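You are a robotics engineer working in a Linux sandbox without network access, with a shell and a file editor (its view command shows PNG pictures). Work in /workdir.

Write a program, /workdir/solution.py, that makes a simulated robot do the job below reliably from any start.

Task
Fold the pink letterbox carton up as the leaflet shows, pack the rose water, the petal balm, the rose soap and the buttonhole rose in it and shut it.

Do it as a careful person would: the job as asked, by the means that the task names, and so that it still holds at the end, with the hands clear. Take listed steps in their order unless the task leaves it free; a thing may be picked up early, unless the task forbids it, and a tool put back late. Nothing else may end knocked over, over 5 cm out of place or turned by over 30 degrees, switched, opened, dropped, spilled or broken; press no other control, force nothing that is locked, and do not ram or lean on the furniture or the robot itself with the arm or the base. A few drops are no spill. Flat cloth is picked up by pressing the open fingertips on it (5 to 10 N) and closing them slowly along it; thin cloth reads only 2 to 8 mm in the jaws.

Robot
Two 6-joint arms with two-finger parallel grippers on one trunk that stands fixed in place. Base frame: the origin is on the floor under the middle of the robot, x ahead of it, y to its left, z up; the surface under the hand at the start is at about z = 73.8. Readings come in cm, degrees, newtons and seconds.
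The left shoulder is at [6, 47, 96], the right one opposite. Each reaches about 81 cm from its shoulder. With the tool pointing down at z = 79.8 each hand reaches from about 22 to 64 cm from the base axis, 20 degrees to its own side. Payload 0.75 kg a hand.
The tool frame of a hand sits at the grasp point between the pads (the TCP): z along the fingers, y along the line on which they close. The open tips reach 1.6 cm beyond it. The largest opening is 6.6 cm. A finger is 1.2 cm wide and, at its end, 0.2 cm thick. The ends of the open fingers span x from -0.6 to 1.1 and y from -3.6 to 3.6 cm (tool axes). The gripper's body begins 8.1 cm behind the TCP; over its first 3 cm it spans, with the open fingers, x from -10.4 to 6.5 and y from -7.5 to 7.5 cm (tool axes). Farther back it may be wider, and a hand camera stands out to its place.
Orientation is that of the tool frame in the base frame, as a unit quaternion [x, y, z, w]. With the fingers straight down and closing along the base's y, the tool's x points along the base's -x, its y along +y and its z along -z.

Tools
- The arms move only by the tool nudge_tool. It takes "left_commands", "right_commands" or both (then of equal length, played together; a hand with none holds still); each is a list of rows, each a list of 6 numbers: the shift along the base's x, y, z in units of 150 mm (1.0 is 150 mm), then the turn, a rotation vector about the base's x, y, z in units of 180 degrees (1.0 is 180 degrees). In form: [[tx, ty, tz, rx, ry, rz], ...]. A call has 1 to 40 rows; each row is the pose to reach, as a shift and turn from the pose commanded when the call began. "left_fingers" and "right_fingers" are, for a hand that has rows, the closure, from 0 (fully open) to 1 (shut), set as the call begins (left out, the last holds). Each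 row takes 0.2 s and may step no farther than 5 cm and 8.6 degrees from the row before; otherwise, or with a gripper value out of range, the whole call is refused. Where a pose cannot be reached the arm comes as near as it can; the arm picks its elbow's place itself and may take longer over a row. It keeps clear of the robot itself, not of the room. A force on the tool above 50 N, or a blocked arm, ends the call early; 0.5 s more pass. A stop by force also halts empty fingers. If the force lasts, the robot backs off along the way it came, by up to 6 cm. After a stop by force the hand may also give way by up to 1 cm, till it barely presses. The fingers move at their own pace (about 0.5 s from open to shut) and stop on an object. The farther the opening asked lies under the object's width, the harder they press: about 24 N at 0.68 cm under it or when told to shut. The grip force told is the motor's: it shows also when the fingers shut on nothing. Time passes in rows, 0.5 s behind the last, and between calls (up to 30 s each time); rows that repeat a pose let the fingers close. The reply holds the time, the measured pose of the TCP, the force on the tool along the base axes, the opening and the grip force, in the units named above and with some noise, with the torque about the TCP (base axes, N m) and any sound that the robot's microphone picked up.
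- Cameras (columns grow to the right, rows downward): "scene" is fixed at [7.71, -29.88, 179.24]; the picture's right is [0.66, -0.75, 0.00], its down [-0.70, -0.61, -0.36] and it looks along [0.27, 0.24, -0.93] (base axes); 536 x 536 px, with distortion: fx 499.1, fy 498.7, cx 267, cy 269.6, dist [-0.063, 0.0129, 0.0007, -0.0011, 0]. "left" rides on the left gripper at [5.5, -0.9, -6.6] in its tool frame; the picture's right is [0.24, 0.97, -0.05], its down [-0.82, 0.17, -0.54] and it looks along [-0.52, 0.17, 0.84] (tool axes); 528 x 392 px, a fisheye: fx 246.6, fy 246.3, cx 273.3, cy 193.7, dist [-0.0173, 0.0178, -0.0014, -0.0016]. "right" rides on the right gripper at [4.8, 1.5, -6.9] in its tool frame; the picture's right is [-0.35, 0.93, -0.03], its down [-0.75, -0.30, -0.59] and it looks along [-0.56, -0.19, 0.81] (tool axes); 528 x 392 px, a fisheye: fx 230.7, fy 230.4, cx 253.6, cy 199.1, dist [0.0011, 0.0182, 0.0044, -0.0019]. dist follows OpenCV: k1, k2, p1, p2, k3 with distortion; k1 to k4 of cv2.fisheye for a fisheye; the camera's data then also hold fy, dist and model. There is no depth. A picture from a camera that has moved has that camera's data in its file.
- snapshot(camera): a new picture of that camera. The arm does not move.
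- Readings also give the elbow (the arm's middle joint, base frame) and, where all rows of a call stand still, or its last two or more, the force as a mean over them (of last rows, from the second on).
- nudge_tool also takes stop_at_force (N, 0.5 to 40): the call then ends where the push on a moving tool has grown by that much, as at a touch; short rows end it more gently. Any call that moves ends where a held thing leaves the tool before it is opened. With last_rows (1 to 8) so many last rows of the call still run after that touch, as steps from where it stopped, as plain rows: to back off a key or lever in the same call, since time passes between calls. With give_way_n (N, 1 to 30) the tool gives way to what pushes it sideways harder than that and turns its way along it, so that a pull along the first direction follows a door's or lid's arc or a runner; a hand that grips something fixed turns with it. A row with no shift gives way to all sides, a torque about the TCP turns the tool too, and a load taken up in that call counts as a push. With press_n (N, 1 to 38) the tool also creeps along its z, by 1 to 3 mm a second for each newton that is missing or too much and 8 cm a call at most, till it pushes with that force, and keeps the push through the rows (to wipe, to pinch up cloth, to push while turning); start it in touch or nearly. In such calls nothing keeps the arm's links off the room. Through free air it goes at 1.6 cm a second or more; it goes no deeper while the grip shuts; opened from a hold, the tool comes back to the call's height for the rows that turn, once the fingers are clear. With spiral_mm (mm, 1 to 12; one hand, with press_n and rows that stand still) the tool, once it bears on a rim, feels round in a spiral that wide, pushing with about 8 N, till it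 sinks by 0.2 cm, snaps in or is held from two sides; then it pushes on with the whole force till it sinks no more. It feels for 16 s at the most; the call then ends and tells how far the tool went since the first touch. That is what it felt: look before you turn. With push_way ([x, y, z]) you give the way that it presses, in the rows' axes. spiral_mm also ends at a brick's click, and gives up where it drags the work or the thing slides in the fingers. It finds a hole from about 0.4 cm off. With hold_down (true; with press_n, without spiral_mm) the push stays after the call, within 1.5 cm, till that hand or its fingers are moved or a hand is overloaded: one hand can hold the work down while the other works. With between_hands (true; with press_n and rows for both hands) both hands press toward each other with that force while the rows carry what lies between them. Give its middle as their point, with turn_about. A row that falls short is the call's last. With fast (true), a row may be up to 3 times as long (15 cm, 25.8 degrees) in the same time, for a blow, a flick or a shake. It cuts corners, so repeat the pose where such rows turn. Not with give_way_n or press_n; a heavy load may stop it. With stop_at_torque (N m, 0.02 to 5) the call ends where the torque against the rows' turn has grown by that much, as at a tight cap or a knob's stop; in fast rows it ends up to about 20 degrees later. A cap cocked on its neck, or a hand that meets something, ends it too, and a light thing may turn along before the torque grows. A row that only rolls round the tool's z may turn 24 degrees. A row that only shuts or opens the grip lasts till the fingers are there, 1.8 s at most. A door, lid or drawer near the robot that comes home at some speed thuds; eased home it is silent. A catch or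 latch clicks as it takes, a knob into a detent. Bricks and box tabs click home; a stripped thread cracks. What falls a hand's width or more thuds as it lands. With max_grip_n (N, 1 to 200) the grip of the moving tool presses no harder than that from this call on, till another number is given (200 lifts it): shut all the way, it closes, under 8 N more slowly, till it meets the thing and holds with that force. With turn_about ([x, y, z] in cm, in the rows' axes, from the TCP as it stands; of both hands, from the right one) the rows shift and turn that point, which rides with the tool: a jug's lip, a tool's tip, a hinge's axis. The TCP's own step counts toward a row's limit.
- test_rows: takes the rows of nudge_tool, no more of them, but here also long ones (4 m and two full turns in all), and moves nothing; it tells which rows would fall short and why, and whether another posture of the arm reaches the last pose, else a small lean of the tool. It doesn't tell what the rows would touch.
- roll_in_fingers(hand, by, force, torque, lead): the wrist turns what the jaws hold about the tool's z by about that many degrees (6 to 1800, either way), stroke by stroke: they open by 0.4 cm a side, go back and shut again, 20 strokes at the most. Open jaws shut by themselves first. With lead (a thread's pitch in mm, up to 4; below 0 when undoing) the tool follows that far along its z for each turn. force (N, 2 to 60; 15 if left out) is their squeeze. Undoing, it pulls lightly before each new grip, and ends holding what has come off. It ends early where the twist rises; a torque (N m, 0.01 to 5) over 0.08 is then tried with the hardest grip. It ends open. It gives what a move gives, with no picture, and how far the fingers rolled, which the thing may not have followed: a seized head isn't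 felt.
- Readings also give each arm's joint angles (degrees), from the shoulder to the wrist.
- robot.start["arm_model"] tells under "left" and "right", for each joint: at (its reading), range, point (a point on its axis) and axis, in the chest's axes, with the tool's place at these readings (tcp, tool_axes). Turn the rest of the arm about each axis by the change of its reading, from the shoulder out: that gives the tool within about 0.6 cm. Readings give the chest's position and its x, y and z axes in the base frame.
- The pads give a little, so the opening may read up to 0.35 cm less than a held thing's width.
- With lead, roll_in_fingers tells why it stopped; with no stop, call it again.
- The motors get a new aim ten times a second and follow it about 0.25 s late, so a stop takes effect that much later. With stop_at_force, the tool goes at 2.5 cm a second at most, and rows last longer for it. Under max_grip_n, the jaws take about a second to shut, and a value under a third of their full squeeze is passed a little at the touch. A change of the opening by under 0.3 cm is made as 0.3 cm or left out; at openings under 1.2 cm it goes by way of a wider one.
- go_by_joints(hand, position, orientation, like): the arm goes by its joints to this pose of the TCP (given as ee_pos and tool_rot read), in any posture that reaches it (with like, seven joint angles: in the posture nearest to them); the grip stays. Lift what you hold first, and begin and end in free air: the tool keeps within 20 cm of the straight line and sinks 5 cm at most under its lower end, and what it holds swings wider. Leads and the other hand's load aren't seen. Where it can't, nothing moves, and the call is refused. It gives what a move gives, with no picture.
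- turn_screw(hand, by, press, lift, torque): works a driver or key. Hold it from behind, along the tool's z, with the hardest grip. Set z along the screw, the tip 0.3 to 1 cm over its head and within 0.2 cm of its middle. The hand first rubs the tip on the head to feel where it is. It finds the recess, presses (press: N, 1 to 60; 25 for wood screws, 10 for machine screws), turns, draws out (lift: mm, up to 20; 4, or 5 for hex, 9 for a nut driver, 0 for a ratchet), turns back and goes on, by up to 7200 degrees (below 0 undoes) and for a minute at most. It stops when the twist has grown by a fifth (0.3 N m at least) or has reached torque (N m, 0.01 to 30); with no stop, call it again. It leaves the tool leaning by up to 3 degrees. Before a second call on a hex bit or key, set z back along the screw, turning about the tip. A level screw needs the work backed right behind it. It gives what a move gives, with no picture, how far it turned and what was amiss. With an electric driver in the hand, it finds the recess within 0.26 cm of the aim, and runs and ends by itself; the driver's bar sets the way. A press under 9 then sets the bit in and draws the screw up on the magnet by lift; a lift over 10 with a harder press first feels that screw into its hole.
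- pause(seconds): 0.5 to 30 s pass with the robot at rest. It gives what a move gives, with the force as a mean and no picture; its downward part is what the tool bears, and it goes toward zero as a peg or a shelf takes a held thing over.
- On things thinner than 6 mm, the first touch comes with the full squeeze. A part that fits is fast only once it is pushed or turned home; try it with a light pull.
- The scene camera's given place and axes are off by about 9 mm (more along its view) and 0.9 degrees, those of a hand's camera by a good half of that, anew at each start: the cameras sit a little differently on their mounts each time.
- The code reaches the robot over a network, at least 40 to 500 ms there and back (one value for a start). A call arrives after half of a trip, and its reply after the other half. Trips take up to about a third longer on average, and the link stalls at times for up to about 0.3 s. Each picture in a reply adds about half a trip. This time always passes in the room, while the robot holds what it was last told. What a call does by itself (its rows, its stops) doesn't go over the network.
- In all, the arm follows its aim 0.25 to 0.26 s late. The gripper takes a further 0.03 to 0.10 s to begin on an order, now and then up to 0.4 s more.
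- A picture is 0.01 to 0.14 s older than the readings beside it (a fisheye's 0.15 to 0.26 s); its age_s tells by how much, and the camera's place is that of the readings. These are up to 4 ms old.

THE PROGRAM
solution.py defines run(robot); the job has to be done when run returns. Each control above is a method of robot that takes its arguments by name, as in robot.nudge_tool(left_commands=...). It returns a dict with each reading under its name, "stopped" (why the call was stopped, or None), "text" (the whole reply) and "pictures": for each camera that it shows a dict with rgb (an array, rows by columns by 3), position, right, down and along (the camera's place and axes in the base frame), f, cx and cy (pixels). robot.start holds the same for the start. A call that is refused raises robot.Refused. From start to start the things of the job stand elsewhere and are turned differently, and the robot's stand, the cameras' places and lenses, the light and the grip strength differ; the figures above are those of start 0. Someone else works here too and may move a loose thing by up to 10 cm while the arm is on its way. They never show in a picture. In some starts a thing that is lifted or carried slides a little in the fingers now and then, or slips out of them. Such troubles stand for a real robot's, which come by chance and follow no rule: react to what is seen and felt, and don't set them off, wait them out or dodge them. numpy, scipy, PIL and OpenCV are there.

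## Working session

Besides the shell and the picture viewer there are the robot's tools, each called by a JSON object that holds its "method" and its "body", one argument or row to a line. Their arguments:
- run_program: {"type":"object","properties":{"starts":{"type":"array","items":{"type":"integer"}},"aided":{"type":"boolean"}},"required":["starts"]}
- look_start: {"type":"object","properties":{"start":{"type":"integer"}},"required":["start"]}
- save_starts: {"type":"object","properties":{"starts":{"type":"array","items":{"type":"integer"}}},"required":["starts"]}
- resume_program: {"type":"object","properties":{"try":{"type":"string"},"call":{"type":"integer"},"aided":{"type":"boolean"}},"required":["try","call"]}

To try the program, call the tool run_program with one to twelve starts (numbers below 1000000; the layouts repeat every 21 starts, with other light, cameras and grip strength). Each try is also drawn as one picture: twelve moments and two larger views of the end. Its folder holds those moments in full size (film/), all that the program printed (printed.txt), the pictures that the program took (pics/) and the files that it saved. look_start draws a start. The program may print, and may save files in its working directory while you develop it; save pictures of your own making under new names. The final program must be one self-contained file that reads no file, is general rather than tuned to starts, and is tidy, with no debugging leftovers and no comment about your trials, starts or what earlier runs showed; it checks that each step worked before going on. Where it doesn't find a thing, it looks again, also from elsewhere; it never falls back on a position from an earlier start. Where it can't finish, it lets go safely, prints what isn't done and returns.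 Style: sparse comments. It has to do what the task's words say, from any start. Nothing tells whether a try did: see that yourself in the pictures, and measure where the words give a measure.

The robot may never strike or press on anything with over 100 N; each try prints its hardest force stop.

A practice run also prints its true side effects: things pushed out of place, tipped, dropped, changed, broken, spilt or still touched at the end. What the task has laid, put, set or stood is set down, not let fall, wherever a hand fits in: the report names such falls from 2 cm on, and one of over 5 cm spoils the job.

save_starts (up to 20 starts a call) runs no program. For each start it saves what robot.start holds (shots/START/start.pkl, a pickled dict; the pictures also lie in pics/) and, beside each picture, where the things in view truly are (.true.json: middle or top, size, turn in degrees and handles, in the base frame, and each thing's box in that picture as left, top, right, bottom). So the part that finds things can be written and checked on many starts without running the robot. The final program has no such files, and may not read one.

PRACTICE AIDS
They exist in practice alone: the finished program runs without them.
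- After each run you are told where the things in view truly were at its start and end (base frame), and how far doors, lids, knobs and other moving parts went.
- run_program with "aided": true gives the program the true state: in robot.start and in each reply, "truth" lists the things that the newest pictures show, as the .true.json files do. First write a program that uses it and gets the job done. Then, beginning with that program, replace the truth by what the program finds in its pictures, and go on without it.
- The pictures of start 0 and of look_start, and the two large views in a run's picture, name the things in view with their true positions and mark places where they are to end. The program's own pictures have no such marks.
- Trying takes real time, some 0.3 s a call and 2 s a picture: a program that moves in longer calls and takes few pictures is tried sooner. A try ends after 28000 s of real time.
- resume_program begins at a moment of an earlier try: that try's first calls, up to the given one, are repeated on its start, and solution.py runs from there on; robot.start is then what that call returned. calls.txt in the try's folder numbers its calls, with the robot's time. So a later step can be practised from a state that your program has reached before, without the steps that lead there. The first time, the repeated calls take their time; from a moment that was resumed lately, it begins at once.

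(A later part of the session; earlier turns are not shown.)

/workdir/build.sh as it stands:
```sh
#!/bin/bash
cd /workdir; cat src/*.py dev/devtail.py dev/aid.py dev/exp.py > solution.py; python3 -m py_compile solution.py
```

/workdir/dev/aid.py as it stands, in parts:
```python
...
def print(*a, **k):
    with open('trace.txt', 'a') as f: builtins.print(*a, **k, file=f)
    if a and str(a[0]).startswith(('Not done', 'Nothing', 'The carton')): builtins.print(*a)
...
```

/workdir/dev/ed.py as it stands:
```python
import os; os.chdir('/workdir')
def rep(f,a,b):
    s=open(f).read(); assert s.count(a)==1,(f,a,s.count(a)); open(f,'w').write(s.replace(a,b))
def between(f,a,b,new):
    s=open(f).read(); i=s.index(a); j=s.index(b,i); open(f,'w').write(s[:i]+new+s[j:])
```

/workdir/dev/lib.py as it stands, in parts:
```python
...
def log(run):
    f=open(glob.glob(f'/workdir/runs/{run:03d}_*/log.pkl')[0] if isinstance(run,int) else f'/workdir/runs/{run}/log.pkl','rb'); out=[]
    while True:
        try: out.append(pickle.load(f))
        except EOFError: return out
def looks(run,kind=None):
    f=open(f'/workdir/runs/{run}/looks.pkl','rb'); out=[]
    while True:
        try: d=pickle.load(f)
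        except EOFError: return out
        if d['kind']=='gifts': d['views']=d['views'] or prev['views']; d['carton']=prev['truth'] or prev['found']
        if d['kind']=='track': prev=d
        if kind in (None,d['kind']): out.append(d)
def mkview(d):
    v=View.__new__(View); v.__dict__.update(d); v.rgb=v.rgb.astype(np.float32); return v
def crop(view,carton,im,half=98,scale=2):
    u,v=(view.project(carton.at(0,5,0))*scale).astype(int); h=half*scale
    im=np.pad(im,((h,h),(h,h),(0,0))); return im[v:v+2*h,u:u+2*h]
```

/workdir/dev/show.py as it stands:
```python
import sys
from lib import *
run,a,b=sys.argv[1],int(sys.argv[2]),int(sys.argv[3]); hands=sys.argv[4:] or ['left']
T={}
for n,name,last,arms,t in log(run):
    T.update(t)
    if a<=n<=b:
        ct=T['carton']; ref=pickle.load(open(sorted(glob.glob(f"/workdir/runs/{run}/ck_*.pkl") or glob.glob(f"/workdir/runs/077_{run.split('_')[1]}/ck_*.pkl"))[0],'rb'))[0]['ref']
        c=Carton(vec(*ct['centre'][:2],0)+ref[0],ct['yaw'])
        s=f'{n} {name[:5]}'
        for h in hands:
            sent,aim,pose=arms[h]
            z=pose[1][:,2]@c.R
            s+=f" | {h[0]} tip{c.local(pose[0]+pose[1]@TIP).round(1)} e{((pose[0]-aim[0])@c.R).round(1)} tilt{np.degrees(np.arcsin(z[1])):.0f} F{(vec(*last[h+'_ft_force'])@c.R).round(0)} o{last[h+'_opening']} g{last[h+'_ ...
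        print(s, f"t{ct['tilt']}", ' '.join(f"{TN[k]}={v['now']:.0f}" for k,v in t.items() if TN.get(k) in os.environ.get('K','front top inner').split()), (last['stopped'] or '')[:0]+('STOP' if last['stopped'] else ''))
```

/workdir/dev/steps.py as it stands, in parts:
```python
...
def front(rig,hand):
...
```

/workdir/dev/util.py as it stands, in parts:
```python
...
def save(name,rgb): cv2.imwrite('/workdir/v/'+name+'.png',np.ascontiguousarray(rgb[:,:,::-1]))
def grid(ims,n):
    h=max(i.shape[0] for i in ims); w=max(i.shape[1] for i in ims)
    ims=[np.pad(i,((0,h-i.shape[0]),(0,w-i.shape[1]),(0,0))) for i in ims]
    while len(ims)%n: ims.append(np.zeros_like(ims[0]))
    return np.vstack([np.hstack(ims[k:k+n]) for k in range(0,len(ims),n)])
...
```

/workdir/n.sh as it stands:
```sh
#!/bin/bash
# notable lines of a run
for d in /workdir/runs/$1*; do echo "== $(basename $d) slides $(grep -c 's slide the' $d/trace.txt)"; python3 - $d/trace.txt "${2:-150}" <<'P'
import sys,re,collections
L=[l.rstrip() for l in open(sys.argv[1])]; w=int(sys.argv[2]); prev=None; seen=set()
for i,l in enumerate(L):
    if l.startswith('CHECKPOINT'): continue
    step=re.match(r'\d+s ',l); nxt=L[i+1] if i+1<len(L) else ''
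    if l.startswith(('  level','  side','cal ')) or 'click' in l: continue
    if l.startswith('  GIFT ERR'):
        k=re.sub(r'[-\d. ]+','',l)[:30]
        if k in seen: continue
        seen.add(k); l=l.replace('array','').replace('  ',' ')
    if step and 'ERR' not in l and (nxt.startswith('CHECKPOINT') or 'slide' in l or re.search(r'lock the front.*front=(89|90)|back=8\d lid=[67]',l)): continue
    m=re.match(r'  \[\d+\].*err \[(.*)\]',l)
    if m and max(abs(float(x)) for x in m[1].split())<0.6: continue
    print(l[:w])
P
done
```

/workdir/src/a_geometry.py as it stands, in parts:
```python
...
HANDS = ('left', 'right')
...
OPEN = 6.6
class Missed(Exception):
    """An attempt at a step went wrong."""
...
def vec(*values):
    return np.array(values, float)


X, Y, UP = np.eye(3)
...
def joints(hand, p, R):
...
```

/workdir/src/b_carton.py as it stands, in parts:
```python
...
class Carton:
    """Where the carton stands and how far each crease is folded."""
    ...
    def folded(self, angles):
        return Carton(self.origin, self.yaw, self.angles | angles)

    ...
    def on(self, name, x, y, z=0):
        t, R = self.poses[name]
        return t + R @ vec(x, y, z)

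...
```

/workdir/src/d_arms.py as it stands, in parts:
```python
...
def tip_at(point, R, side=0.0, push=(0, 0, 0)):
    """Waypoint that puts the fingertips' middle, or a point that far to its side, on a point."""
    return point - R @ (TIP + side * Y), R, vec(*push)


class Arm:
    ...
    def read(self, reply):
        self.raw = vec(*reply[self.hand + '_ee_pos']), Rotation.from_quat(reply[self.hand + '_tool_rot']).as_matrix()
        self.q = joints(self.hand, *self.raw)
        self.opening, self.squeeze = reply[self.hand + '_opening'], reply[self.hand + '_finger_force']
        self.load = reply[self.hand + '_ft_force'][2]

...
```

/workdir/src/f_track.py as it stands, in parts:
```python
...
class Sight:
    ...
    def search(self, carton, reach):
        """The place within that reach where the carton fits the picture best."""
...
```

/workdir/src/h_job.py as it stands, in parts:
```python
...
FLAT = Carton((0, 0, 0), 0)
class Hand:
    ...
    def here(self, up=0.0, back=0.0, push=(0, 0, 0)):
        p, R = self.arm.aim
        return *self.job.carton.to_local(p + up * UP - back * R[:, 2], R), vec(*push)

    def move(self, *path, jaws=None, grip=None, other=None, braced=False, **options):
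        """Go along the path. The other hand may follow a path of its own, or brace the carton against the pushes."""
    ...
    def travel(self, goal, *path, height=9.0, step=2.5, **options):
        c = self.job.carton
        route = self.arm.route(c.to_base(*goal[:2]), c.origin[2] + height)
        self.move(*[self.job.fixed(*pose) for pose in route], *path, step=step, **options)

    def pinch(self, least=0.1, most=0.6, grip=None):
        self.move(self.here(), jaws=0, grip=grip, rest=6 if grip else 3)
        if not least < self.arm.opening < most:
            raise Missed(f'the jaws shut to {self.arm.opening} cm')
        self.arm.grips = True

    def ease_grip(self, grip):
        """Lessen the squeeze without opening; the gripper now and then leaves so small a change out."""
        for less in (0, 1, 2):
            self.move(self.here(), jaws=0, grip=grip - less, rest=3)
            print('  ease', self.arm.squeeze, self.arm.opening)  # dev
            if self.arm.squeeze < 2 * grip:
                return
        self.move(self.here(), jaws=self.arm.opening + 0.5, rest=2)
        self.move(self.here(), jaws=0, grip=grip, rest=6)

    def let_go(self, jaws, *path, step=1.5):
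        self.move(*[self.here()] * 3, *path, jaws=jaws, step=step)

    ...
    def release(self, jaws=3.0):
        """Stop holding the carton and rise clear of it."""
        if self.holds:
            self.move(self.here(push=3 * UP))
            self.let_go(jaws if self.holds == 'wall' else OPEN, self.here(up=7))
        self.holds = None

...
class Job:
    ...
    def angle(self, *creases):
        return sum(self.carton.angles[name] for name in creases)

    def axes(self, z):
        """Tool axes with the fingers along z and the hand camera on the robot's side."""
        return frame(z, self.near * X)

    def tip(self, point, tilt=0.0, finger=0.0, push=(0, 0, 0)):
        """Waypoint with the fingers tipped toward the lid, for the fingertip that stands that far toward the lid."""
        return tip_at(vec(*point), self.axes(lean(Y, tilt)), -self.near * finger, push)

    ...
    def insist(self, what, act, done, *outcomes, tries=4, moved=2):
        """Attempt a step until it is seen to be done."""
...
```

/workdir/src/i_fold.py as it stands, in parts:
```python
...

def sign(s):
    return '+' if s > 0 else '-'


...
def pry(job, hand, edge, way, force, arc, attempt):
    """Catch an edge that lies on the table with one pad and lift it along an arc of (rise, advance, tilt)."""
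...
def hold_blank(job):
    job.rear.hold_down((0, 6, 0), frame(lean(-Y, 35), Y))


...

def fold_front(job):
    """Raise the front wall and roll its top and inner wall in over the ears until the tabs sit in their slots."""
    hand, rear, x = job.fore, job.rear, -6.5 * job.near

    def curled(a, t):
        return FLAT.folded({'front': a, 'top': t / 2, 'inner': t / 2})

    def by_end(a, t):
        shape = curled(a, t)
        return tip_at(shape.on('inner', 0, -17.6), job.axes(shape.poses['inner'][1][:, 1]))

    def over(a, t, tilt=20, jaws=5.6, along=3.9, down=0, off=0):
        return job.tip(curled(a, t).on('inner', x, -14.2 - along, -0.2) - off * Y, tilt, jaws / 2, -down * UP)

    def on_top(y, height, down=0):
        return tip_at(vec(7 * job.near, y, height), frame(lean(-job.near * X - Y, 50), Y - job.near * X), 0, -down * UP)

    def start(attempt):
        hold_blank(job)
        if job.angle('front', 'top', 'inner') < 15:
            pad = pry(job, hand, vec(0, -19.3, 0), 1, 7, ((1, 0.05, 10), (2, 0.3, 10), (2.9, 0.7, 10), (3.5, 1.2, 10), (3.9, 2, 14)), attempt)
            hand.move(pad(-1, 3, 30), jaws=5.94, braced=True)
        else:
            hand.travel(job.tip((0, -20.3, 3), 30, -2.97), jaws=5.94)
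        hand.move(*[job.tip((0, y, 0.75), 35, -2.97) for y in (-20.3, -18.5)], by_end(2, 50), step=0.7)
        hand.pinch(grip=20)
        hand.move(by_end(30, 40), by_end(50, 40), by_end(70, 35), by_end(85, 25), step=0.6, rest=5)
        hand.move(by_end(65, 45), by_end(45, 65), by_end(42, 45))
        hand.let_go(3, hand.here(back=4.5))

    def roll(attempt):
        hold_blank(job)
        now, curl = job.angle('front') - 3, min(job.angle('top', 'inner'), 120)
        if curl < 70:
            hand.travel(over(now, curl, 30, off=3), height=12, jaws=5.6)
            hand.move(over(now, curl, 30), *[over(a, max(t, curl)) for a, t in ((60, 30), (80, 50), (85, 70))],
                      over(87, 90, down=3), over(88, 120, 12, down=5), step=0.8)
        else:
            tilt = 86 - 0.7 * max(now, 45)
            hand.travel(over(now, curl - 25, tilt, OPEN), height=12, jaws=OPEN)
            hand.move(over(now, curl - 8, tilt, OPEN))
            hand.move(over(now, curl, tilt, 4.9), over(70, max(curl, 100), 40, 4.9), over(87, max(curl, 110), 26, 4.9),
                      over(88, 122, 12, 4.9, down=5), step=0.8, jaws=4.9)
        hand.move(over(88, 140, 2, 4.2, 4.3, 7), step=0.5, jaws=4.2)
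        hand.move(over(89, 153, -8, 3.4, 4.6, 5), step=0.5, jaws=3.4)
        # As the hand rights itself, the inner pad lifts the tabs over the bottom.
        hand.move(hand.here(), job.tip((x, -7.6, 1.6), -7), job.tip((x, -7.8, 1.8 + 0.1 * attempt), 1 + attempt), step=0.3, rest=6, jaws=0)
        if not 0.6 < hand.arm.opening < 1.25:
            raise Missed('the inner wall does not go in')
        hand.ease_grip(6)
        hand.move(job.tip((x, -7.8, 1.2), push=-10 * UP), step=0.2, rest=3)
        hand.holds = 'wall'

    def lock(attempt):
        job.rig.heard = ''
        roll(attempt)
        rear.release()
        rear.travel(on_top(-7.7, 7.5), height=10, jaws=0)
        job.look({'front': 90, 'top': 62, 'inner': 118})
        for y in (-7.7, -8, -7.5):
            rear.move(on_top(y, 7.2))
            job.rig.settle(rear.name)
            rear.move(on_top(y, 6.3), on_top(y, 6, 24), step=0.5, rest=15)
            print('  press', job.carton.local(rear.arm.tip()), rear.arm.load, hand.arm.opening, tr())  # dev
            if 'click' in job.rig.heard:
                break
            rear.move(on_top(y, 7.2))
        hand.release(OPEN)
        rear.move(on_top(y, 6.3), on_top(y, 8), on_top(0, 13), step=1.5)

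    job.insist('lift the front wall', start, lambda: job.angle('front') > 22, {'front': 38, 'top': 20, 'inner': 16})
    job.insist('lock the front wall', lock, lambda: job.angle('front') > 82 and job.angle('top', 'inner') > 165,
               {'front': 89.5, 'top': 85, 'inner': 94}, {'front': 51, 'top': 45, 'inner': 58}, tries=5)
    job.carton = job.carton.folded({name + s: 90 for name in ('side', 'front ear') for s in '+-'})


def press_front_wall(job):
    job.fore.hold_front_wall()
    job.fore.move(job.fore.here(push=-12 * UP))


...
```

```bash
cd /workdir/dev && export OMP_NUM_THREADS=1 OPENBLAS_NUM_THREADS=1; python3 - <<'E'
import re
s=open('/workdir/n.sh').read()
s=s.replace("""    if step and 'ERR' not in l and (nxt.startswith('CHECKPOINT') or 'slide' in l or re.search(r'lock the front.*front=(89|90)|back=8\\d lid=[67]',l)): continue
""","""    if step and not re.search(r'ERR \\[|tilt',l) and not re.match(r'[a-z]',L[i-1]): continue
""").replace("""slides $(grep -c 's slide the' $d/trace.txt)\"""","""$(grep -oE '^[0-9]+s [a-z ]+' $d/trace.txt | cut -d' ' -f2,4 | uniq -c | awk '$1>2 || ($1==2 && $2!~/fold|bend|crease|lock/) {printf "%sx%s ",$1,$2}')\"""")
open('/workdir/n.sh','w').write(s)
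E
python3 show.py 085_start5 224 229 left right | cut -c1-230;  python3 show.py 085_start7 196 210 right left | cut -c1-230; python3 show.py 085_start3 197 199 left right | cut -c1-230; ls ../runs/085_start5/pics | grep png | tr '\n' ' ' | cut -c900-1500
```

```text
225 nudge | l tip[-6.3 -8.   0.8] e[ 0.1 -0.  -0.4] tilt-1 F[ 7. -5.  9.] o0.91 g5.0 | r tip[ 7.4 -7.6  7. ] e[-0.  -0.  -0.2] tilt-33 F[-1. -3.  2.] o0.0 g24.4 t0 inner=100 top=81 front=90 
226 nudge | l tip[-6.3 -8.   0.6] e[ 0.1 -0.  -0.6] tilt-1 F[ 6. -4.  8.] o0.91 g5.7 | r tip[ 7.6 -7.5  5.6] e[ 0.2  0.1 -0.4] tilt-33 F[-3. -4. 22.] o0.0 g26.1 t0 inner=86 top=95 front=90 
227 nudge | l tip[-6.3 -7.9  0.7] e[ 0.1 -0.  -0.5] tilt-1 F[-1.  1.  2.] o0.91 g4.9 | r tip[ 7.6 -7.4  5.6] e[ 0.2  0.1 -0.4] tilt-33 F[-1. -4. 23.] o0.0 g25.7 t0 inner=86 top=95 front=90 
228 nudge | l tip[-6.3 -7.8  8. ] e[ 0.1  0.1 -0.2] tilt-0 F[ 2. -1. -5.] o6.6 g0.0 | r tip[ 7.6 -7.4  5.6] e[ 0.2  0.1 -0.4] tilt-33 F[-1. -5. 24.] o0.0 g25.7 t0 inner=84 top=95 front=90 
229 nudge | l tip[ -7.8 -14.2   8. ] e[ 0.1  0.1 -0.2] tilt-0 F[ 2. -2. -5.] o6.6 g0.0 | r tip[ 6.2 -6.7 12.9] e[ 0.1 -0.  -0.1] tilt-32 F[-4. -9. -4.] o0.0 g26.1 t13 inner=85 top=94 front=90 
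196 nudge | r tip[ 6.5 -8.   1.5] e[ 0.  -0.   0.3] tilt0 F[-6. -6. 17.] o0.91 g7.1 | l tip[-7.1 -7.9  7.6] e[-0.1 -0.1  0.1] tilt-33 F[ 1. -1.  2.] o0.0 g25.7 t0 inner=100 top=81 front=90 
200 nudge | r tip[ 6.5 -8.   1.5] e[ 0.  -0.   0.3] tilt0 F[-6. -5. 16.] o0.91 g7.3 | l tip[-6.8 -7.7  7.1] e[-0.1 -0.  -0.1] tilt-33 F[-3. 11.  3.] o0.0 g25.8 t0 inner=100 top=81 front=90 
201 nudge | r tip[ 6.6 -8.   1.4] e[ 0.  -0.   0.2] tilt-0 F[-6. -4. 14.] o0.94 g7.6 | l tip[-6.9 -7.8  5.6] e[-0.2 -0.  -0.4] tilt-33 F[-0.  4. 21.] o0.0 g26.4 t0 inner=91 top=90 front=90 
202 nudge | r tip[ 6.5 -8.   1.4] e[-0. -0.  0.] tilt-0 F[2. 0. 3.] o0.91 g7.1 | l tip[-7.  -7.8  5.6] e[-0. -0. -0.] tilt-33 F[-1.  1. 17.] o0.0 g26.1 t0 inner=90 top=90 front=90 
203 nudge | r tip[ 6.5 -8.   1.4] e[-0.  0.  0.] tilt-0 F[9. 7. 8.] o0.91 g7.4 | l tip[-7.  -7.8  5.6] e[-0.  0. -0.] tilt-32 F[ 1. -1. -3.] o0.0 g26.6 t0 inner=90 top=90 front=90 
204 nudge | r tip[ 6.6 -7.9  1.3] e[-0.6  0.5 -0.1] tilt-0 F[ 6. 11.  3.] o0.91 g7.3 | l tip[-5.5 -9.   8.2] e[ 0.8 -0.5  2.6] tilt-33 F[ 7. -4.  9.] o6.4 g0.0 t0 inner=91 top=90 front=90 
205 nudge | r tip[ 7.4 -7.8  1.5] e[-2.4  1.5  0.1] tilt1 F[-11.   8.   8.] o1.12 g7.6 | l tip[-4.2 -9.1 10.7] e[ 0.8  1.1 -4.5] tilt-23 F[ 18. -14. -21.] o6.54 g0.0 t9 inner=100 top=80 front=90 
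206 go_by | r tip[ 7.4 -7.8  1.5] e[-2.4  1.5  0.1] tilt0 F[-10.   7.   7.] o1.15 g7.8 | l tip[-4.2 -9.1 10.6] e[ 0.6  1.3 -4.6] tilt-22 F[ 15. -11. -15.] o6.54 g0.1 t8 inner=101 top=80 front=90 
207 nudge | r tip[ 7.5 -7.8  1.7] e[-0.4  0.2  0.2] tilt1 F[ 5.  9. -1.] o1.08 g6.5 | l tip[-3.8 -9.2 11.9] e[ 0.6  1.2 -4.3] tilt-23 F[ 9. -5. -9.] o6.61 g0.0 t12 inner=100 top=80 front=90 
208 nudge | r tip[ 8.2 -7.3  1.6] e[-0.3  0.   0.1] tilt0 F[ 9. 11. -2.] o6.61 g0.0 | l tip[-3.8 -9.1 12.5] e[-0.1  0.6 -3.7] tilt-24 F[ 4. -4. -6.] o6.61 g0.1 t12 inner=99 top=80 front=90 
209 nudge | r tip[ 8.6 -6.9 11.3] e[-0.1  0.1 -0.1] tilt0 F[-3. -1. -4.] o6.61 g0.0 | l tip[-3.8 -9.  12.6] e[-0.1  0.6 -3.6] tilt-23 F[ 3. -4. -4.] o6.61 g0.1 t12 inner=99 top=80 front=90 
210 go_by | r tip[ 8.4 -7.1 11.4] e[-0.3 -0.1 -0.1] tilt-0 F[-2. -2.  0.] o6.61 g0.1 | l tip[-3.8 -9.  12.6] e[-0.1  0.6 -3.6] tilt-23 F[ 3. -4. -5.] o6.61 g0.0 t12 inner=99 top=80 front=90 
197 nudge | l tip[-6.3 -7.9  1. ] e[-0.   0.1 -0.2] tilt-0 F[ 6. -7. 12.] o0.89 g7.1 | r tip[ 7.3 -7.3  7.2] e[-0.2  0.2 -0. ] tilt-33 F[-3. -7. -6.] o0.0 g25.9 t0 front=90 top=61 inner=119 
198 nudge | l tip[-6.3 -7.9  1. ] e[-0.   0.1 -0.2] tilt-0 F[ 8. -6. 12.] o0.89 g7.2 | r tip[ 7.6 -7.5  7.3] e[0.  0.  0.1] tilt-33 F[-1.  1. -4.] o0.0 g25.9 t0 front=90 top=61 inner=119 
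199 nudge | l tip[-6.4 -7.9  1. ] e[-0.   0.1 -0.2] tilt-0 F[ 7. -5. 11.] o0.89 g7.0 | r tip[ 7.6 -7.4  5.8] e[ 0.1  0.1 -0.2] tilt-33 F[ 1.  1. 11.] o0.0 g25.5 t0 front=90 top=62 inner=118 
 196_scene.png 197_left.png 198_right.png 209_scene.png 210_left.png 211_right.png 217_scene.png 218_left.png 219_right.png 225_scene.png 226_left.png 227_right.png 239_scene.png 240_left.png 241_right.png 253_scene.png 254_left.png 255_right.png 261_scene.png 262_left.png 263_right.png 265_scene.png 266_left.png 267_right.png 276_scene.png 277_left.png 278_right.png 281_scene.png 282_left.png 283_right.png 286_scene.png 287_left.png 288_right.png 291_scene.png 292_left.png 293_right.png 295_scene.png 296_left.png 297_right.png 306_scene.png 307_left.png 308_right.png 315_scene.png 316_left.png
```

```bash
cd /workdir/dev && export OMP_NUM_THREADS=1 OPENBLAS_NUM_THREADS=1; cat > vp.py <<'E'
import sys
from lib import *
ims=[]
for a in sys.argv[1:]:
    run,n,cam=a.split(':')
    d=min((d for d in looks(run)),key=lambda d:abs(d['n']-int(n)))
    v=mkview(d['views'][min(int(cam),len(d['views'])-1)]); im=v.rgb.astype(np.uint8)
    if not v.fisheye: im=crop(v,Carton(*(d.get('found') if d['kind']=='track' else d['carton'])),cv2.resize(im,None,fx=2,fy=2,interpolation=cv2.INTER_CUBIC))
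    ims.append(im)
save('vp',grid(ims,min(3,len(ims))))
E
python3 vp.py 085_start5:232:0 085_start5:232:1 085_start5:232:2
```

```text
(no output)
```

View /workdir/v/vp.png

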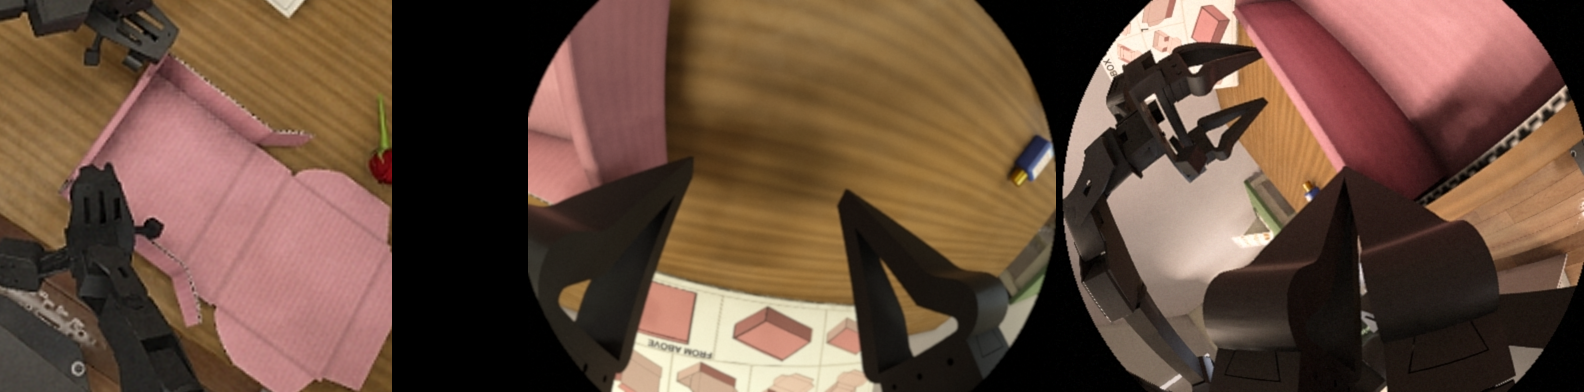

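```bash
cd /workdir/dev && export OMP_NUM_THREADS=1 OPENBLAS_NUM_THREADS=1; grep -h -B1 -A1 click ../runs/085_start[5678]/trace.txt | cut -c1-100;  python3 show.py 085_start2 284 289 left | cut -c1-230;  python3 show.py 085_start6 211 215 right | cut -c1-200; python3 show.py 085_start8 157 162 right | cut -c1-200
```

```text
  ease 8.5 0.88
  !! 218 {'heard': 'click, click'}
471s lock the front [224] c44.6,7.0 y-180 front=90 inner=100 fe-=90 side-=90 fe+=90 side+=90 top=81 
--
581s lock the front [250] c43.2,-7.8 y-1 front=90 inner=104 fe-=90 fe+=90 top=76 a0.62 
  !! 252 {'heard': 'click, click'}
  press [-6.97 -7.58  5.62] 19.4 0.91 [252] c43.2,-7.8 y-1 inner=88 top=92
--
  ease 8.7 0.88
  !! 193 {'heard': 'click, click'}
436s lock the front [199] c42.6,-5.5 y-3 front=90 inner=100 fe-=90 side-=90 fe+=90 side+=90 top=81 a
--
  ease 6.5 0.89
  !! 162 {'heard': 'click, click'}
416s lock the front [168] c43.3,-6.8 y1 front=90 inner=100 fe-=90 side-=90 fe+=90 side+=90 top=81 a0
284 nudge | l tip[ -0.4 -16.1   3.6] e[-0.2  0.1  0.3] tilt38 F[-8.  4. -5.] o5.94 g0.0 t0 front=0 top=8 inner=24 
285 nudge | l tip[ -0.3 -16.2   3.7] e[-0.1 -0.   0.4] tilt38 F[-7.  1. -0.] o0.22 g18.2 t0 front=6 top=14 inner=32 
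286 nudge | l tip[-0.1 -7.7  9.2] e[-0.2 -0.4 -0.1] tilt-20 F[ 11. -15.   0.] o0.22 g18.7 t0 front=81 top=10 inner=21 
287 nudge | l tip[ -0.2 -12.4   7.9] e[-0.1  0.1  0.2] tilt3 F[-9.  8. -3.] o0.22 g18.0 t0 front=45 top=12 inner=29 
288 nudge | l tip[ -0.1 -12.8  12.4] e[-0.1 -0.   0.2] tilt3 F[ 2. -0. -5.] o3.01 g0.0 t0 front=40 top=10 inner=25 
211 nudge | r tip[ 6.4 -7.   3.5] e[ 0.1 -0.1 -0.1] tilt12 F[-9. -5.  6.] o5.63 g1.2 t0 inner=18 top=94 front=91 
212 nudge | r tip[ 5.9 -6.6  2.1] e[-0.4  0.2 -0.5] tilt2 F[-10.  -7.   4.] o4.28 g1.4 t0 inner=40 top=97 front=89 
213 nudge | r tip[ 6.1 -7.   1.5] e[-0.2 -0.1 -0.4] tilt-8 F[-13. -11.   6.] o3.49 g2.8 t0 inner=54 top=97 front=89 
214 nudge | r tip[ 6.2 -7.4  1.7] e[-0.1  0.4 -0.1] tilt1 F[13. 12. -5.] o2.1 g22.2 t0 inner=68 top=93 front=89 
215 nudge | r tip[ 6.1 -7.4  1.7] e[-0.1  0.4 -0.1] tilt1 F[13. 12. -6.] o2.09 g21.3 t0 inner=69 top=92 front=89 
157 nudge | r tip[ 6.6 -7.1  3.6] e[ 0.1 -0.2 -0. ] tilt12 F[-6. -6.  6.] o5.63 g0.6 t0 front=90 top=97 inner=17 
158 nudge | r tip[ 6.2 -6.7  2.2] e[-0.3  0.  -0.5] tilt2 F[-9. -5.  6.] o4.25 g0.7 t0 front=90 top=98 inner=42 
159 nudge | r tip[ 6.2 -6.8  1.7] e[-0.3  0.1 -0.2] tilt-8 F[-10.  -8.   5.] o3.4 g1.5 t0 front=90 top=98 inner=53 
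160 nudge | r tip[ 6.2 -7.9  1.8] e[-0.   0.1 -0. ] tilt1 F[12.  9. -2.] o0.82 g32.4 t0 front=90 top=69 inner=111 
161 nudge | r tip[ 6.1 -7.9  1.8] e[-0.  0. -0.] tilt1 F[ 9.  7. -3.] o0.89 g6.5 t0 front=90 top=69 inner=111 
162 nudge | r tip[ 6.2 -7.9  1. ] e[-0.1  0.  -0.2] tilt-0 F[-1. -1.  9.] o0.92 g5.6 t0 front=90 top=81 inner=100 
```

```bash
cd /workdir
cat > /tmp/e.py <<'E'
import sys; sys.path.insert(0,'/workdir/dev')
from ed import *
between('src/i_fold.py',"def fold_front(job):","def press_front_wall",'''def fold_front(job):
    """Raise the front wall and roll its top and inner wall in over the ears until the tabs click into their slots."""
    hand, locked = job.fore, []

    def curled(a, t):
        return FLAT.folded({'front': a, 'top': t / 2, 'inner': t / 2})

    def by_end(a, t):
        shape = curled(a, t)
        return tip_at(shape.on('inner', 0, -17.6), job.axes(shape.poses['inner'][1][:, 1]))

    def over(a, t, tilt=20, jaws=5.6, along=3.9, down=0, off=0):
        return job.tip(curled(a, t).on('inner', 0, -14.2 - along, -0.2) - off * Y, tilt, jaws / 2, -down * UP)

    def fork(tilt, jaws, height, inward, down=0):
        """One fingertip behind the upright wall, the other finger's pad on its top."""
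        return job.tip((0, -8.35, height), tilt, -jaws / 2, (0, inward, -down))

    def start(attempt):
        hold_blank(job)
        if job.angle('front', 'top', 'inner') < 15:
            pad = pry(job, hand, vec(0, -19.3, 0), 1, 7, ((1, 0.05, 10), (2, 0.3, 10), (2.9, 0.7, 10), (3.5, 1.2, 10), (3.9, 2, 14)), attempt)
            hand.move(pad(-1, 3, 30), jaws=5.94, braced=True)
        else:
            hand.travel(job.tip((0, -20.3, 3), 30, -2.97), jaws=5.94)
        hand.move(*[job.tip((0, y, 0.75), 35, -2.97) for y in (-20.3, -18.5)], by_end(2, 50), step=0.7)
        hand.pinch(grip=20)
        hand.move(by_end(30, 40), by_end(50, 40), by_end(70, 35), by_end(85, 25), step=0.6, rest=5)
        hand.move(by_end(65, 45), by_end(45, 65), by_end(42, 45))
        hand.let_go(3, hand.here(back=4.5))

    def stand_up():
        now, curl = job.angle('front') - 3, min(job.angle('top', 'inner'), 120)
        if curl < 70:
            hand.travel(over(now, curl, 30, off=3), height=12, jaws=5.6)
            hand.move(over(now, curl, 30), *[over(a, max(t, curl)) for a, t in ((60, 30), (80, 50), (85, 70))],
                      over(87, 90, down=3), over(88, 115, down=5), step=0.8)
        else:
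            tilt = 86 - 0.7 * max(now, 45)
            hand.travel(over(now, curl - 25, tilt, OPEN), height=12, jaws=OPEN)
            hand.move(over(now, curl - 8, tilt, OPEN))
            hand.move(over(now, curl, tilt, 4.9), over(70, max(curl, 100), 40, 4.9), over(87, max(curl, 110), 26, 4.9), step=0.8, jaws=4.9)

    def lock(attempt):
        hold_blank(job)
        job.rig.heard = ''
        stand_up()
        hand.move(fork(35, 4.2, 3, 5), step=0.5, jaws=4.2, braced=True)
        hand.move(fork(50, 2.9, 3.2, 9), fork(50, 2.9, 2.6, 12 + attempt, 14 + 3 * attempt), step=0.5, rest=12, jaws=2.9, braced=True)
        hand.move(fork(50, 2.9, 3.2, 9), braced=True)
        hand.move(fork(50, 4.2, 2.7, 9), fork(35, 4.2, 3, 6), step=0.8, jaws=4.2, braced=True)
        hand.move(over(88, 122, 15, 4.6, down=4), over(88, 140, 2, 4.2, 4.3, 6), step=0.5, braced=True)
        hand.move(over(89, 153, -8, 3.4, 4.6, 4), step=0.5, jaws=3.4)
        # As the hand tips back, the inner pad lifts the tabs over the bottom.
        hand.move(hand.here(), job.tip((0, -7.6, 1.6), -7), job.tip((0, -7.9, 1.9), 6 + attempt), job.tip((0, -7.8, 1.9)), step=0.3, rest=2, jaws=0)
        if not 0.6 < hand.arm.opening < 1.25:
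            raise Missed('the inner wall does not go in')
        hand.ease_grip(6)
        hand.move(job.tip((0, -7.8, 1.2), push=-11 * UP), step=0.2, rest=5)
        locked.append('click' in job.rig.heard or attempt > 2)
        hand.holds = 'wall'
        hand.release(OPEN)

    job.insist('lift the front wall', start, lambda: job.angle('front') > 22, {'front': 38, 'top': 18, 'inner': 14})
    job.insist('lock the front wall', lock, lambda: front_stands(job) and any(locked[-1:]), FRONT_SHUT, FRONT_SPRUNG, tries=6)
    job.carton = job.carton.folded({name + s: 90 for name in ('side', 'front ear') for s in '+-'})


def front_stands(job):
    return job.angle('front') > 82 and job.angle('top', 'inner') > 165


''')
rep('src/i_fold.py',"""def sign(s):""","""FRONT_SHUT = {'front': 89.5, 'top': 85, 'inner': 94}
FRONT_SPRUNG = {'front': 51, 'top': 50, 'inner': 55}


def sign(s):""")
between('src/h_job.py',"    def ease_grip","    def let_go",'''    def ease_grip(self, grip):
        """Lessen the squeeze; where the gripper leaves so small a change out, by way of a wider opening."""
        self.move(self.here(), jaws=0, grip=grip, rest=3)
        print('  ease', self.arm.squeeze, self.arm.opening)  # dev
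        if self.arm.squeeze > 2 * grip:
            self.move(self.here(), jaws=self.arm.opening + 0.35, rest=2)
            self.move(self.here(), jaws=0, grip=grip + 2, rest=6)
            print('  ease', self.arm.squeeze, self.arm.opening)  # dev

''')
E
python3 /tmp/e.py; ./build.sh; ls runs/085_start[23]/ck* | tr '\n' ' '
```

```text
runs/085_start2/ck_206.pkl runs/085_start2/ck_225.pkl runs/085_start2/ck_237.pkl runs/085_start2/ck_250.pkl runs/085_start2/ck_262.pkl runs/085_start2/ck_270.pkl runs/085_start2/ck_278.pkl runs/085_start2/ck_291.pkl runs/085_start2/ck_359.pkl runs/085_start2/ck_365.pkl runs/085_start2/ck_405.pkl runs/085_start2/ck_420.pkl runs/085_start2/ck_429.pkl runs/085_start2/ck_451.pkl runs/085_start2/ck_46.pkl runs/085_start2/ck_460.pkl runs/085_start2/ck_469.pkl runs/085_start2/ck_478.pkl runs/085_start2/ck_484.pkl runs/085_start2/ck_490.pkl runs/085_start2/ck_557.pkl runs/085_start2/ck_572.pkl runs/085_start2/ck_579.pkl runs/085_start2/ck_597.pkl runs/085_start2/ck_76.pkl runs/085_start3/ck_116.pkl runs/085_start3/ck_128.pkl runs/085_start3/ck_141.pkl runs/085_start3/ck_153.pkl runs/085_start3/ck_161.pkl runs/085_start3/ck_169.pkl runs/085_start3/ck_182.pkl runs/085_start3/ck_211.pkl runs/085_start3/ck_217.pkl runs/085_start3/ck_227.pkl runs/085_start3/ck_242.pkl runs/085_start3/ck_251.pkl runs/085_start3/ck_303.pkl runs/085_start3/ck_312.pkl runs/085_start3/ck_321.pkl runs/085_start3/ck_330.pkl runs/085_start3/ck_336.pkl runs/085_start3/ck_342.pkl runs/085_start3/ck_46.pkl runs/085_start3/ck_76.pkl runs/085_start3/ck_97.pkl 
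```

{"method": "resume_program", "body": {
  "try": "085_start3",
  "call": 182,
  "aided": true
}}

```text
start 3: the program ran to its end; ended at 659 s after 105 calls; force stops 0; side effects: giftbox is still touched; picture: runs/086_start3/film.png
truly, at the start (base frame, cm): pink letterbox carton middle [36.4, -15.2, 73.6], turned 149.0 degrees; rose water middle [44.1, 21.2, 74.7], turned -162.0 degrees; pink letterbox carton inside top [36.4, -15.4, 73.8], turned 149.0 degrees; petal balm middle [32.8, 20.6, 74.7], turned -156.0 degrees; rose soap middle [23.6, -54.5, 74.6], turned -84.0 degrees; buttonhole rose middle [48.1, -55.6, 76.1], turned -109.0 degrees; pink letterbox carton right front ear middle [31.1, 0.6, 73.6], turned to -0.0 degrees (shut 90.0, open 0.0); pink letterbox carton right side middle [25.5, -8.6, 73.6], turned to 0.0 degrees (shut 90.0, open 0.0); pink letterbox carton front wall middle [42.1, -6.0, 73.6], turned to -0.0 degrees (shut 90.0, open 0.0); pink letterbox carton wall top middle [43.6, -3.4, 73.6], turned to -0.0 degrees (shut 90.0, open 0.0); pink letterbox carton inner wall middle [45.1, -0.9, 73.6], turned to -0.0 degrees (shut 90.0, open 0.0); pink letterbox carton right back ear middle [19.9, -17.8, 73.6], turned to 0.0 degrees (shut 90.0, open 0.0); pink letterbox carton left lid wing middle [35.4, -39.7, 73.6], turned to 0.0 degrees (shut 90.0, open 0.0); pink letterbox carton back wall middle [30.8, -24.5, 73.6], turned to -0.0 degrees (shut 90.0, open 0.0); pink letterbox carton left back ear middle [41.8, -31.0, 73.6], turned to 0.0 degrees (shut 90.0, open 0.0); pink letterbox carton lid middle [25.5, -33.3, 73.6], turned to -0.0 degrees (shut 90.0, open 0.0)
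truly, at the end (base frame, cm): pink letterbox carton middle [41.5, 4.0, 73.6], turned 179.0 degrees; rose water middle [51.6, 29.8, 74.7], turned -168.0 degrees; pink letterbox carton inside top [41.4, 3.8, 73.8], turned 179.0 degrees; petal balm middle [32.3, 29.7, 74.7], turned -116.0 degrees; rose soap middle [23.6, -54.5, 74.6], turned -84.0 degrees; buttonhole rose middle [48.1, -55.6, 76.1], turned -109.0 degrees; pink letterbox carton inner wall middle [41.5, 13.0, 79.5], turned to 71.2 degrees (shut 90.0, open 0.0); pink letterbox carton back wall middle [41.3, -6.9, 73.6], turned to 0.0 degrees (shut 90.0, open 0.0); pink letterbox carton wall top middle [41.6, 15.4, 78.2], turned to 34.2 degrees (shut 90.0, open 0.0); pink letterbox carton front wall middle [41.6, 13.8, 75.7], turned to 52.2 degrees (shut 90.0, open 0.0); pink letterbox carton left front ear middle [48.8, 11.9, 76.3], turned to 86.9 degrees (shut 90.0, open 0.0); pink letterbox carton right front ear middle [34.3, 12.0, 76.3], turned to 87.0 degrees (shut 90.0, open 0.0); pink letterbox carton right side middle [31.3, 4.1, 76.3], turned to 89.5 degrees (shut 90.0, open 0.0); pink letterbox carton left side middle [51.6, 3.9, 76.3], turned to 89.4 degrees (shut 90.0, open 0.0); pink letterbox carton right back ear middle [29.3, -6.0, 76.3], turned to -40.1 degrees (shut 90.0, open 0.0); pink letterbox carton left back ear middle [53.3, -6.3, 76.3], turned to -37.1 degrees (shut 90.0, open 0.0)
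truly, parts that move: pink letterbox carton right front ear turns from 90 (shut) to 0 (open) degrees: -0 at the start, -67.1 to 146 on the way, 87 at the end; pink letterbox carton right side turns from 90 (shut) to 0 (open) degrees: 0 at the start, 0 to 159.3 on the way, 89.5 at the end; pink letterbox carton front wall turns from 90 (shut) to 0 (open) degrees: -0 at the start, -0 to 90.7 on the way, 52.2 at the end; pink letterbox carton wall top turns from 90 (shut) to 0 (open) degrees: -0 at the start, -0 to 60.5 on the way, 34.2 at the end; pink letterbox carton inner wall turns from 90 (shut) to 0 (open) degrees: -0 at the start, -0 to 120.4 on the way, 71.2 at the end; pink letterbox carton right back ear turns from 90 (shut) to 0 (open) degrees: 0 at the start, -73 to 0.6 on the way, -40.1 at the end; pink letterbox carton left lid wing turns from 90 (shut) to 0 (open) degrees: 0 at the start, 0 to 0 on the way, 0 at the end; pink letterbox carton back wall turns from 90 (shut) to 0 (open) degrees: -0 at the start, -0.1 to 1.3 on the way, 0 at the end
```

```bash
cd /workdir/dev && export OMP_NUM_THREADS=1 OPENBLAS_NUM_THREADS=1; sed -i 's#runs/077_{run#runs/0[789]?_{run#' show.py; python3 show.py 086_start3 183 210 left | cut -c1-200
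```

```text
183 nudge | l tip[ -0.1 -20.3   6.1] e[-0.1 -0.2  0.3] tilt30 F[-2.  1.  4.] o5.61 g0.0 t0 front=38 top=12 inner=22 
184 nudge | l tip[-0.1 -7.   3.4] e[-0.1 -0.1 -0.2] tilt20 F[-4.  1.  6.] o5.64 g0.2 t0 front=85 top=31 inner=84 
185 nudge | l tip[ 0.2 -6.6  4.1] e[ 0.1  0.2 -0.1] tilt35 F[-9.  3. -5.] o4.12 g3.3 t0 front=90 top=23 inner=79 
186 nudge | l tip[ 0.2 -7.3  4. ] e[0.2 0.3 0.3] tilt50 F[1. 0. 3.] o2.94 g2.7 t0 front=90 top=24 inner=92 STOP
187 nudge | l tip[ 0.2 -7.3  4. ] e[0.1 0.3 0.4] tilt50 F[  6. -11.  11.] o2.94 g3.2 t0 front=90 top=24 inner=91 
188 nudge | l tip[ 0.2 -7.3  4.8] e[0.1 0.3 0.6] tilt50 F[-3. -5. -7.] o3.0 g5.0 t0 front=90 top=18 inner=70 
189 nudge | l tip[-0.4 -6.5  5.1] e[-0.5  0.3  0.9] tilt35 F[ 0. -6. -6.] o4.26 g2.7 t1 front=90 top=18 inner=67 
190 nudge | l tip[-0.5 -6.9  3.4] e[-0.5  0.   0.8] tilt3 F[ 6. -7.  6.] o4.19 g0.2 t0 front=90 top=26 inner=102 
191 nudge | l tip[-0.4 -7.   3. ] e[-0.5  0.1  1.1] tilt-7 F[ 5. -6.  6.] o3.4 g0.2 t0 front=88 top=28 inner=114 
192 nudge | l tip[-0.5 -7.9  3. ] e[-0.6  0.3  1.2] tilt1 F[ 6. -7.  2.] o0.79 g33.1 t0 front=90 top=59 inner=120 
193 nudge | l tip[-0.5 -7.9  3. ] e[-0.6  0.3  1.2] tilt1 F[-1. -0.  3.] o0.89 g8.0 t0 front=90 top=59 inner=120 
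194 nudge | l tip[-0.4 -7.9  2.2] e[-0.5  0.3  1. ] tilt0 F[-2.  1. 10.] o0.92 g5.6 t0 front=90 top=60 inner=119 
195 nudge | l tip[-0.4 -7.9  2.2] e[-0.5  0.3  1. ] tilt0 F[ 5. -5. -0.] o0.92 g5.5 t0 front=90 top=60 inner=119 
196 nudge | l tip[-0.4 -7.9  9.1] e[-0.5  0.3  0.9] tilt0 F[ 1.  0. -5.] o6.57 g0.0 t0 front=52 top=33 inner=68 
200 nudge | l tip[ -0.7 -12.    6.6] e[-0.5  0.1  1.2] tilt53 F[ 6. -2.  4.] o6.57 g0.1 t0 front=52 top=33 inner=68 
201 nudge | l tip[ -0.6 -11.    5.9] e[-0.5  0.1  1.2] tilt53 F[ 6. -4.  4.] o6.57 g0.0 t0 front=52 top=33 inner=68 
202 nudge | l tip[-0.7 -6.2  6.3] e[-0.7  0.5  2.4] tilt28 F[ 7. -7. 14.] o4.79 g0.0 t0 front=90 top=33 inner=68 
203 nudge | l tip[-0.6 -6.6  6.4] e[-0.7  0.5  2.2] tilt36 F[-7. -1.  4.] o4.19 g0.0 t0 front=90 top=33 inner=68 
204 nudge | l tip[-0.8 -7.3  6.2] e[-0.9  0.6  2.6] tilt52 F[  5. -14.  27.] o2.74 g0.0 t0 front=91 top=33 inner=68 
205 nudge | l tip[-0.5 -7.3  6.3] e[-0.7  0.6  2. ] tilt51 F[-5. -2. -2.] o2.9 g0.1 t0 front=90 top=33 inner=68 
206 nudge | l tip[-0.6 -6.5  5.5] e[-0.7  0.5  1.4] tilt36 F[-2. -4. -5.] o4.22 g1.7 t0 front=90 top=33 inner=68 
207 nudge | l tip[-0.3 -7.2  3.3] e[-0.5 -0.1  0.8] tilt2 F[ 6. -6.  4.] o4.22 g0.4 t0 front=83 top=40 inner=93 
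208 nudge | l tip[-0.4 -7.2  2.8] e[-0.5  0.1  1. ] tilt-7 F[ 7. -9.  4.] o3.27 g0.5 t0 front=87 top=45 inner=101 
209 nudge | l tip[-0.4 -7.9  2.7] e[-0.3  0.2  0.9] tilt0 F[ 9. -7.  1.] o0.79 g31.2 t0 front=90 top=60 inner=119 
210 nudge | l tip[-0.4 -7.9  2.7] e[-0.3  0.2  0.9] tilt0 F[ 4. -3.  0.] o0.86 g8.5 t0 front=90 top=60 inner=119 
```

```bash
cd /workdir/dev && export OMP_NUM_THREADS=1 OPENBLAS_NUM_THREADS=1; cat > q.py <<'E'
from lib import *
L={r[0]:r for r in log('086_start3')}
print(L[186][2]['text'][:700])
for n in (185,186,187):
    sent,aim,pose=L[n][3]['left']; print(n,sent[0],L[n][2]['left_ee_pos'],L[n][2]['time_s'])
E
python3 q.py
```

```text
time_s: 455.6
left_ee_pos: [41.89, 13.04, 79.08]
left_tool_rot: [-0.023, 0.904, -0.428, -0.007]
left_ft_force: [-1.1, -0.4, 2.7]
left_moment: [-0.07, -0.03, 0.13]
left_opening: 2.94
left_finger_force: 2.7
left_joint angles: [27.4, 37.4, 0.0, 107.3, 83.9, 43.5, -39.5]
left_elbow: [26.39, 36.5, 116.21]
right_ee_pos: [40.89, -2.05, 75.03]
right_tool_rot: [0.707, -0.647, -0.195, -0.209]
right_ft_force: [-1.8, -2.7, 5.6]
right_moment: [-0.01, -0.1, 0.03]
right_opening: 6.6
right_finger_force: 0.6
right_joint angles: [44.2, 48.1, 0.0, 83.3, 46.4, 33.2, -87.1]
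right_elbow: [24.9, -28.68, 111.6]
left joints allow a turn about the tool's z of: [130.0, -210.0]
right joints allow a turn about the tool'
185 [41.65 12.12 78.5 ] [41.85, 12.06, 79.34] 453.7
186 [42.42 11.37 81.97] [41.89, 13.04, 79.08] 455.6
187 [41.89 13.04 79.08] [41.91, 13.02, 79.1] 459.2
```

```bash
cd /workdir/dev && export OMP_NUM_THREADS=1 OPENBLAS_NUM_THREADS=1; cat > q.py <<'E'
from lib import *
for run in sorted(glob.glob('/workdir/runs/0[78][0-9]_*')):
    r=run.split('/')[-1]
    if not os.path.exists(run+'/log.pkl') or int(r[:3])<77: continue
    L=log(r)
    for i,(n,name,last,arms,t) in enumerate(L):
        why=last['stopped'] or ' '.join(k for k in last if 'out of reach' in k)
        if not why: continue
        s=f'{r} {n} {why[15:50]}'
        for h in HANDS:
            k=next((k for k in range(i+2,min(len(L),i+14)) if L[k][1][0]=='n' and L[k][3][h][1][0][2]>L[k-1][3][h][1][0][2]+5),None)
            if k:
                sent,aim,pose=L[k][3][h]; s+=f' | {h[0]} {(joints(h,*pose)-joints(h,*aim))[:3].round(1)}'
        print(s)
E
python3 q.py
```

```text
077_start0 53 5 (left hand): the held thing left  | l [ 0.  -0.6 -1.2] | r [-0.4 -0.1  1.7]
077_start1 183 7 (left hand): the held thing left  | l [ 0.  -0.6 -1.3] | r [-0.5 -1.3 -6.2]
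077_start1 201 2 (left hand): the force on the too | l [ 0.  -0.7 -1.1] | r [-0.5 -1.  -6.6]
077_start1 221 7 (left hand): the held thing left  | l [-0.1 -0.8 -0.9] | r [-0.4 -0.7 -7. ]
077_start13 159 2 (left hand): the held thing left  | l [-0.5  0.9 -1.3] | r [-0.1 -0.5 -7.1]
077_start13 177 2 (left hand): the force on the too | l [ 0.  -0.6 -0.8] | r [-1.1 -0.7 -6.7]
077_start13 195 2 (left hand): the held thing left  | l [-0.  -0.6 -1.4] | r [ 0.3 -0.6 -6.9]
077_start13 213 2 (left hand): the force on the too | l [-0.  -0.7 -1.1] | r [-0.2 -0.8 -6.5]
077_start4 196 8 (left hand): the held thing left  | l [-0.  -0.4 -1.2] | r [-0.1 -0.4 -6.8]
077_start4 214 2 (left hand): the force on the too | l [ 0.3 -0.2 -1.5] | r [-0.4 -0.4 -6.9]
077_start4 232 2 (left hand): the force on the too | l [ 0.  -0.7 -0.4] | r [ 0.1 -0.4 -8. ]
083_start5 185 f reach, approached as far as the a
083_start8 169 2 (right hand): the held thing left | r [ 0.2 -0.8 -1.2]
085_start3 199 of reach, approached as far as the  | l [-0.1  1.2 -1.6] | r [0.  0.3 0.2]
085_start3 414 6 (right hand): the force on the to | r [ 0.1 -1.9 -0.2]
085_start6 563 4 (left hand): the held thing left  | l [-0.1  0.6 -3.5]
085_start7 54 5 (left hand): the held thing left  | l [ 0.3 -1.  -2.2]
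085_start7 201 f reach, approached as far as the a | l [ 1.1  4.2 -0.2] | r [ 0.1  0.2 -0.1]
085_start7 214 12 (right hand): the arm was blocke | l [-0.2 -0.4 -1.1] | r [ 0.7 -2.3 -1.7]
086_start3 186 5 (left hand): the held thing left  | l [ 0.1 -0.1 -1.7]
086_start3 239 4 (left hand): the held thing left  | l [-0.3  0.1 -1.5]
086_start3 256 10 (left hand): the held thing left | l [-0.1 -0.5 -0.8]
086_start3 257 1 (left hand): the held thing left  | l [-0.1 -0.5 -0.8]
```

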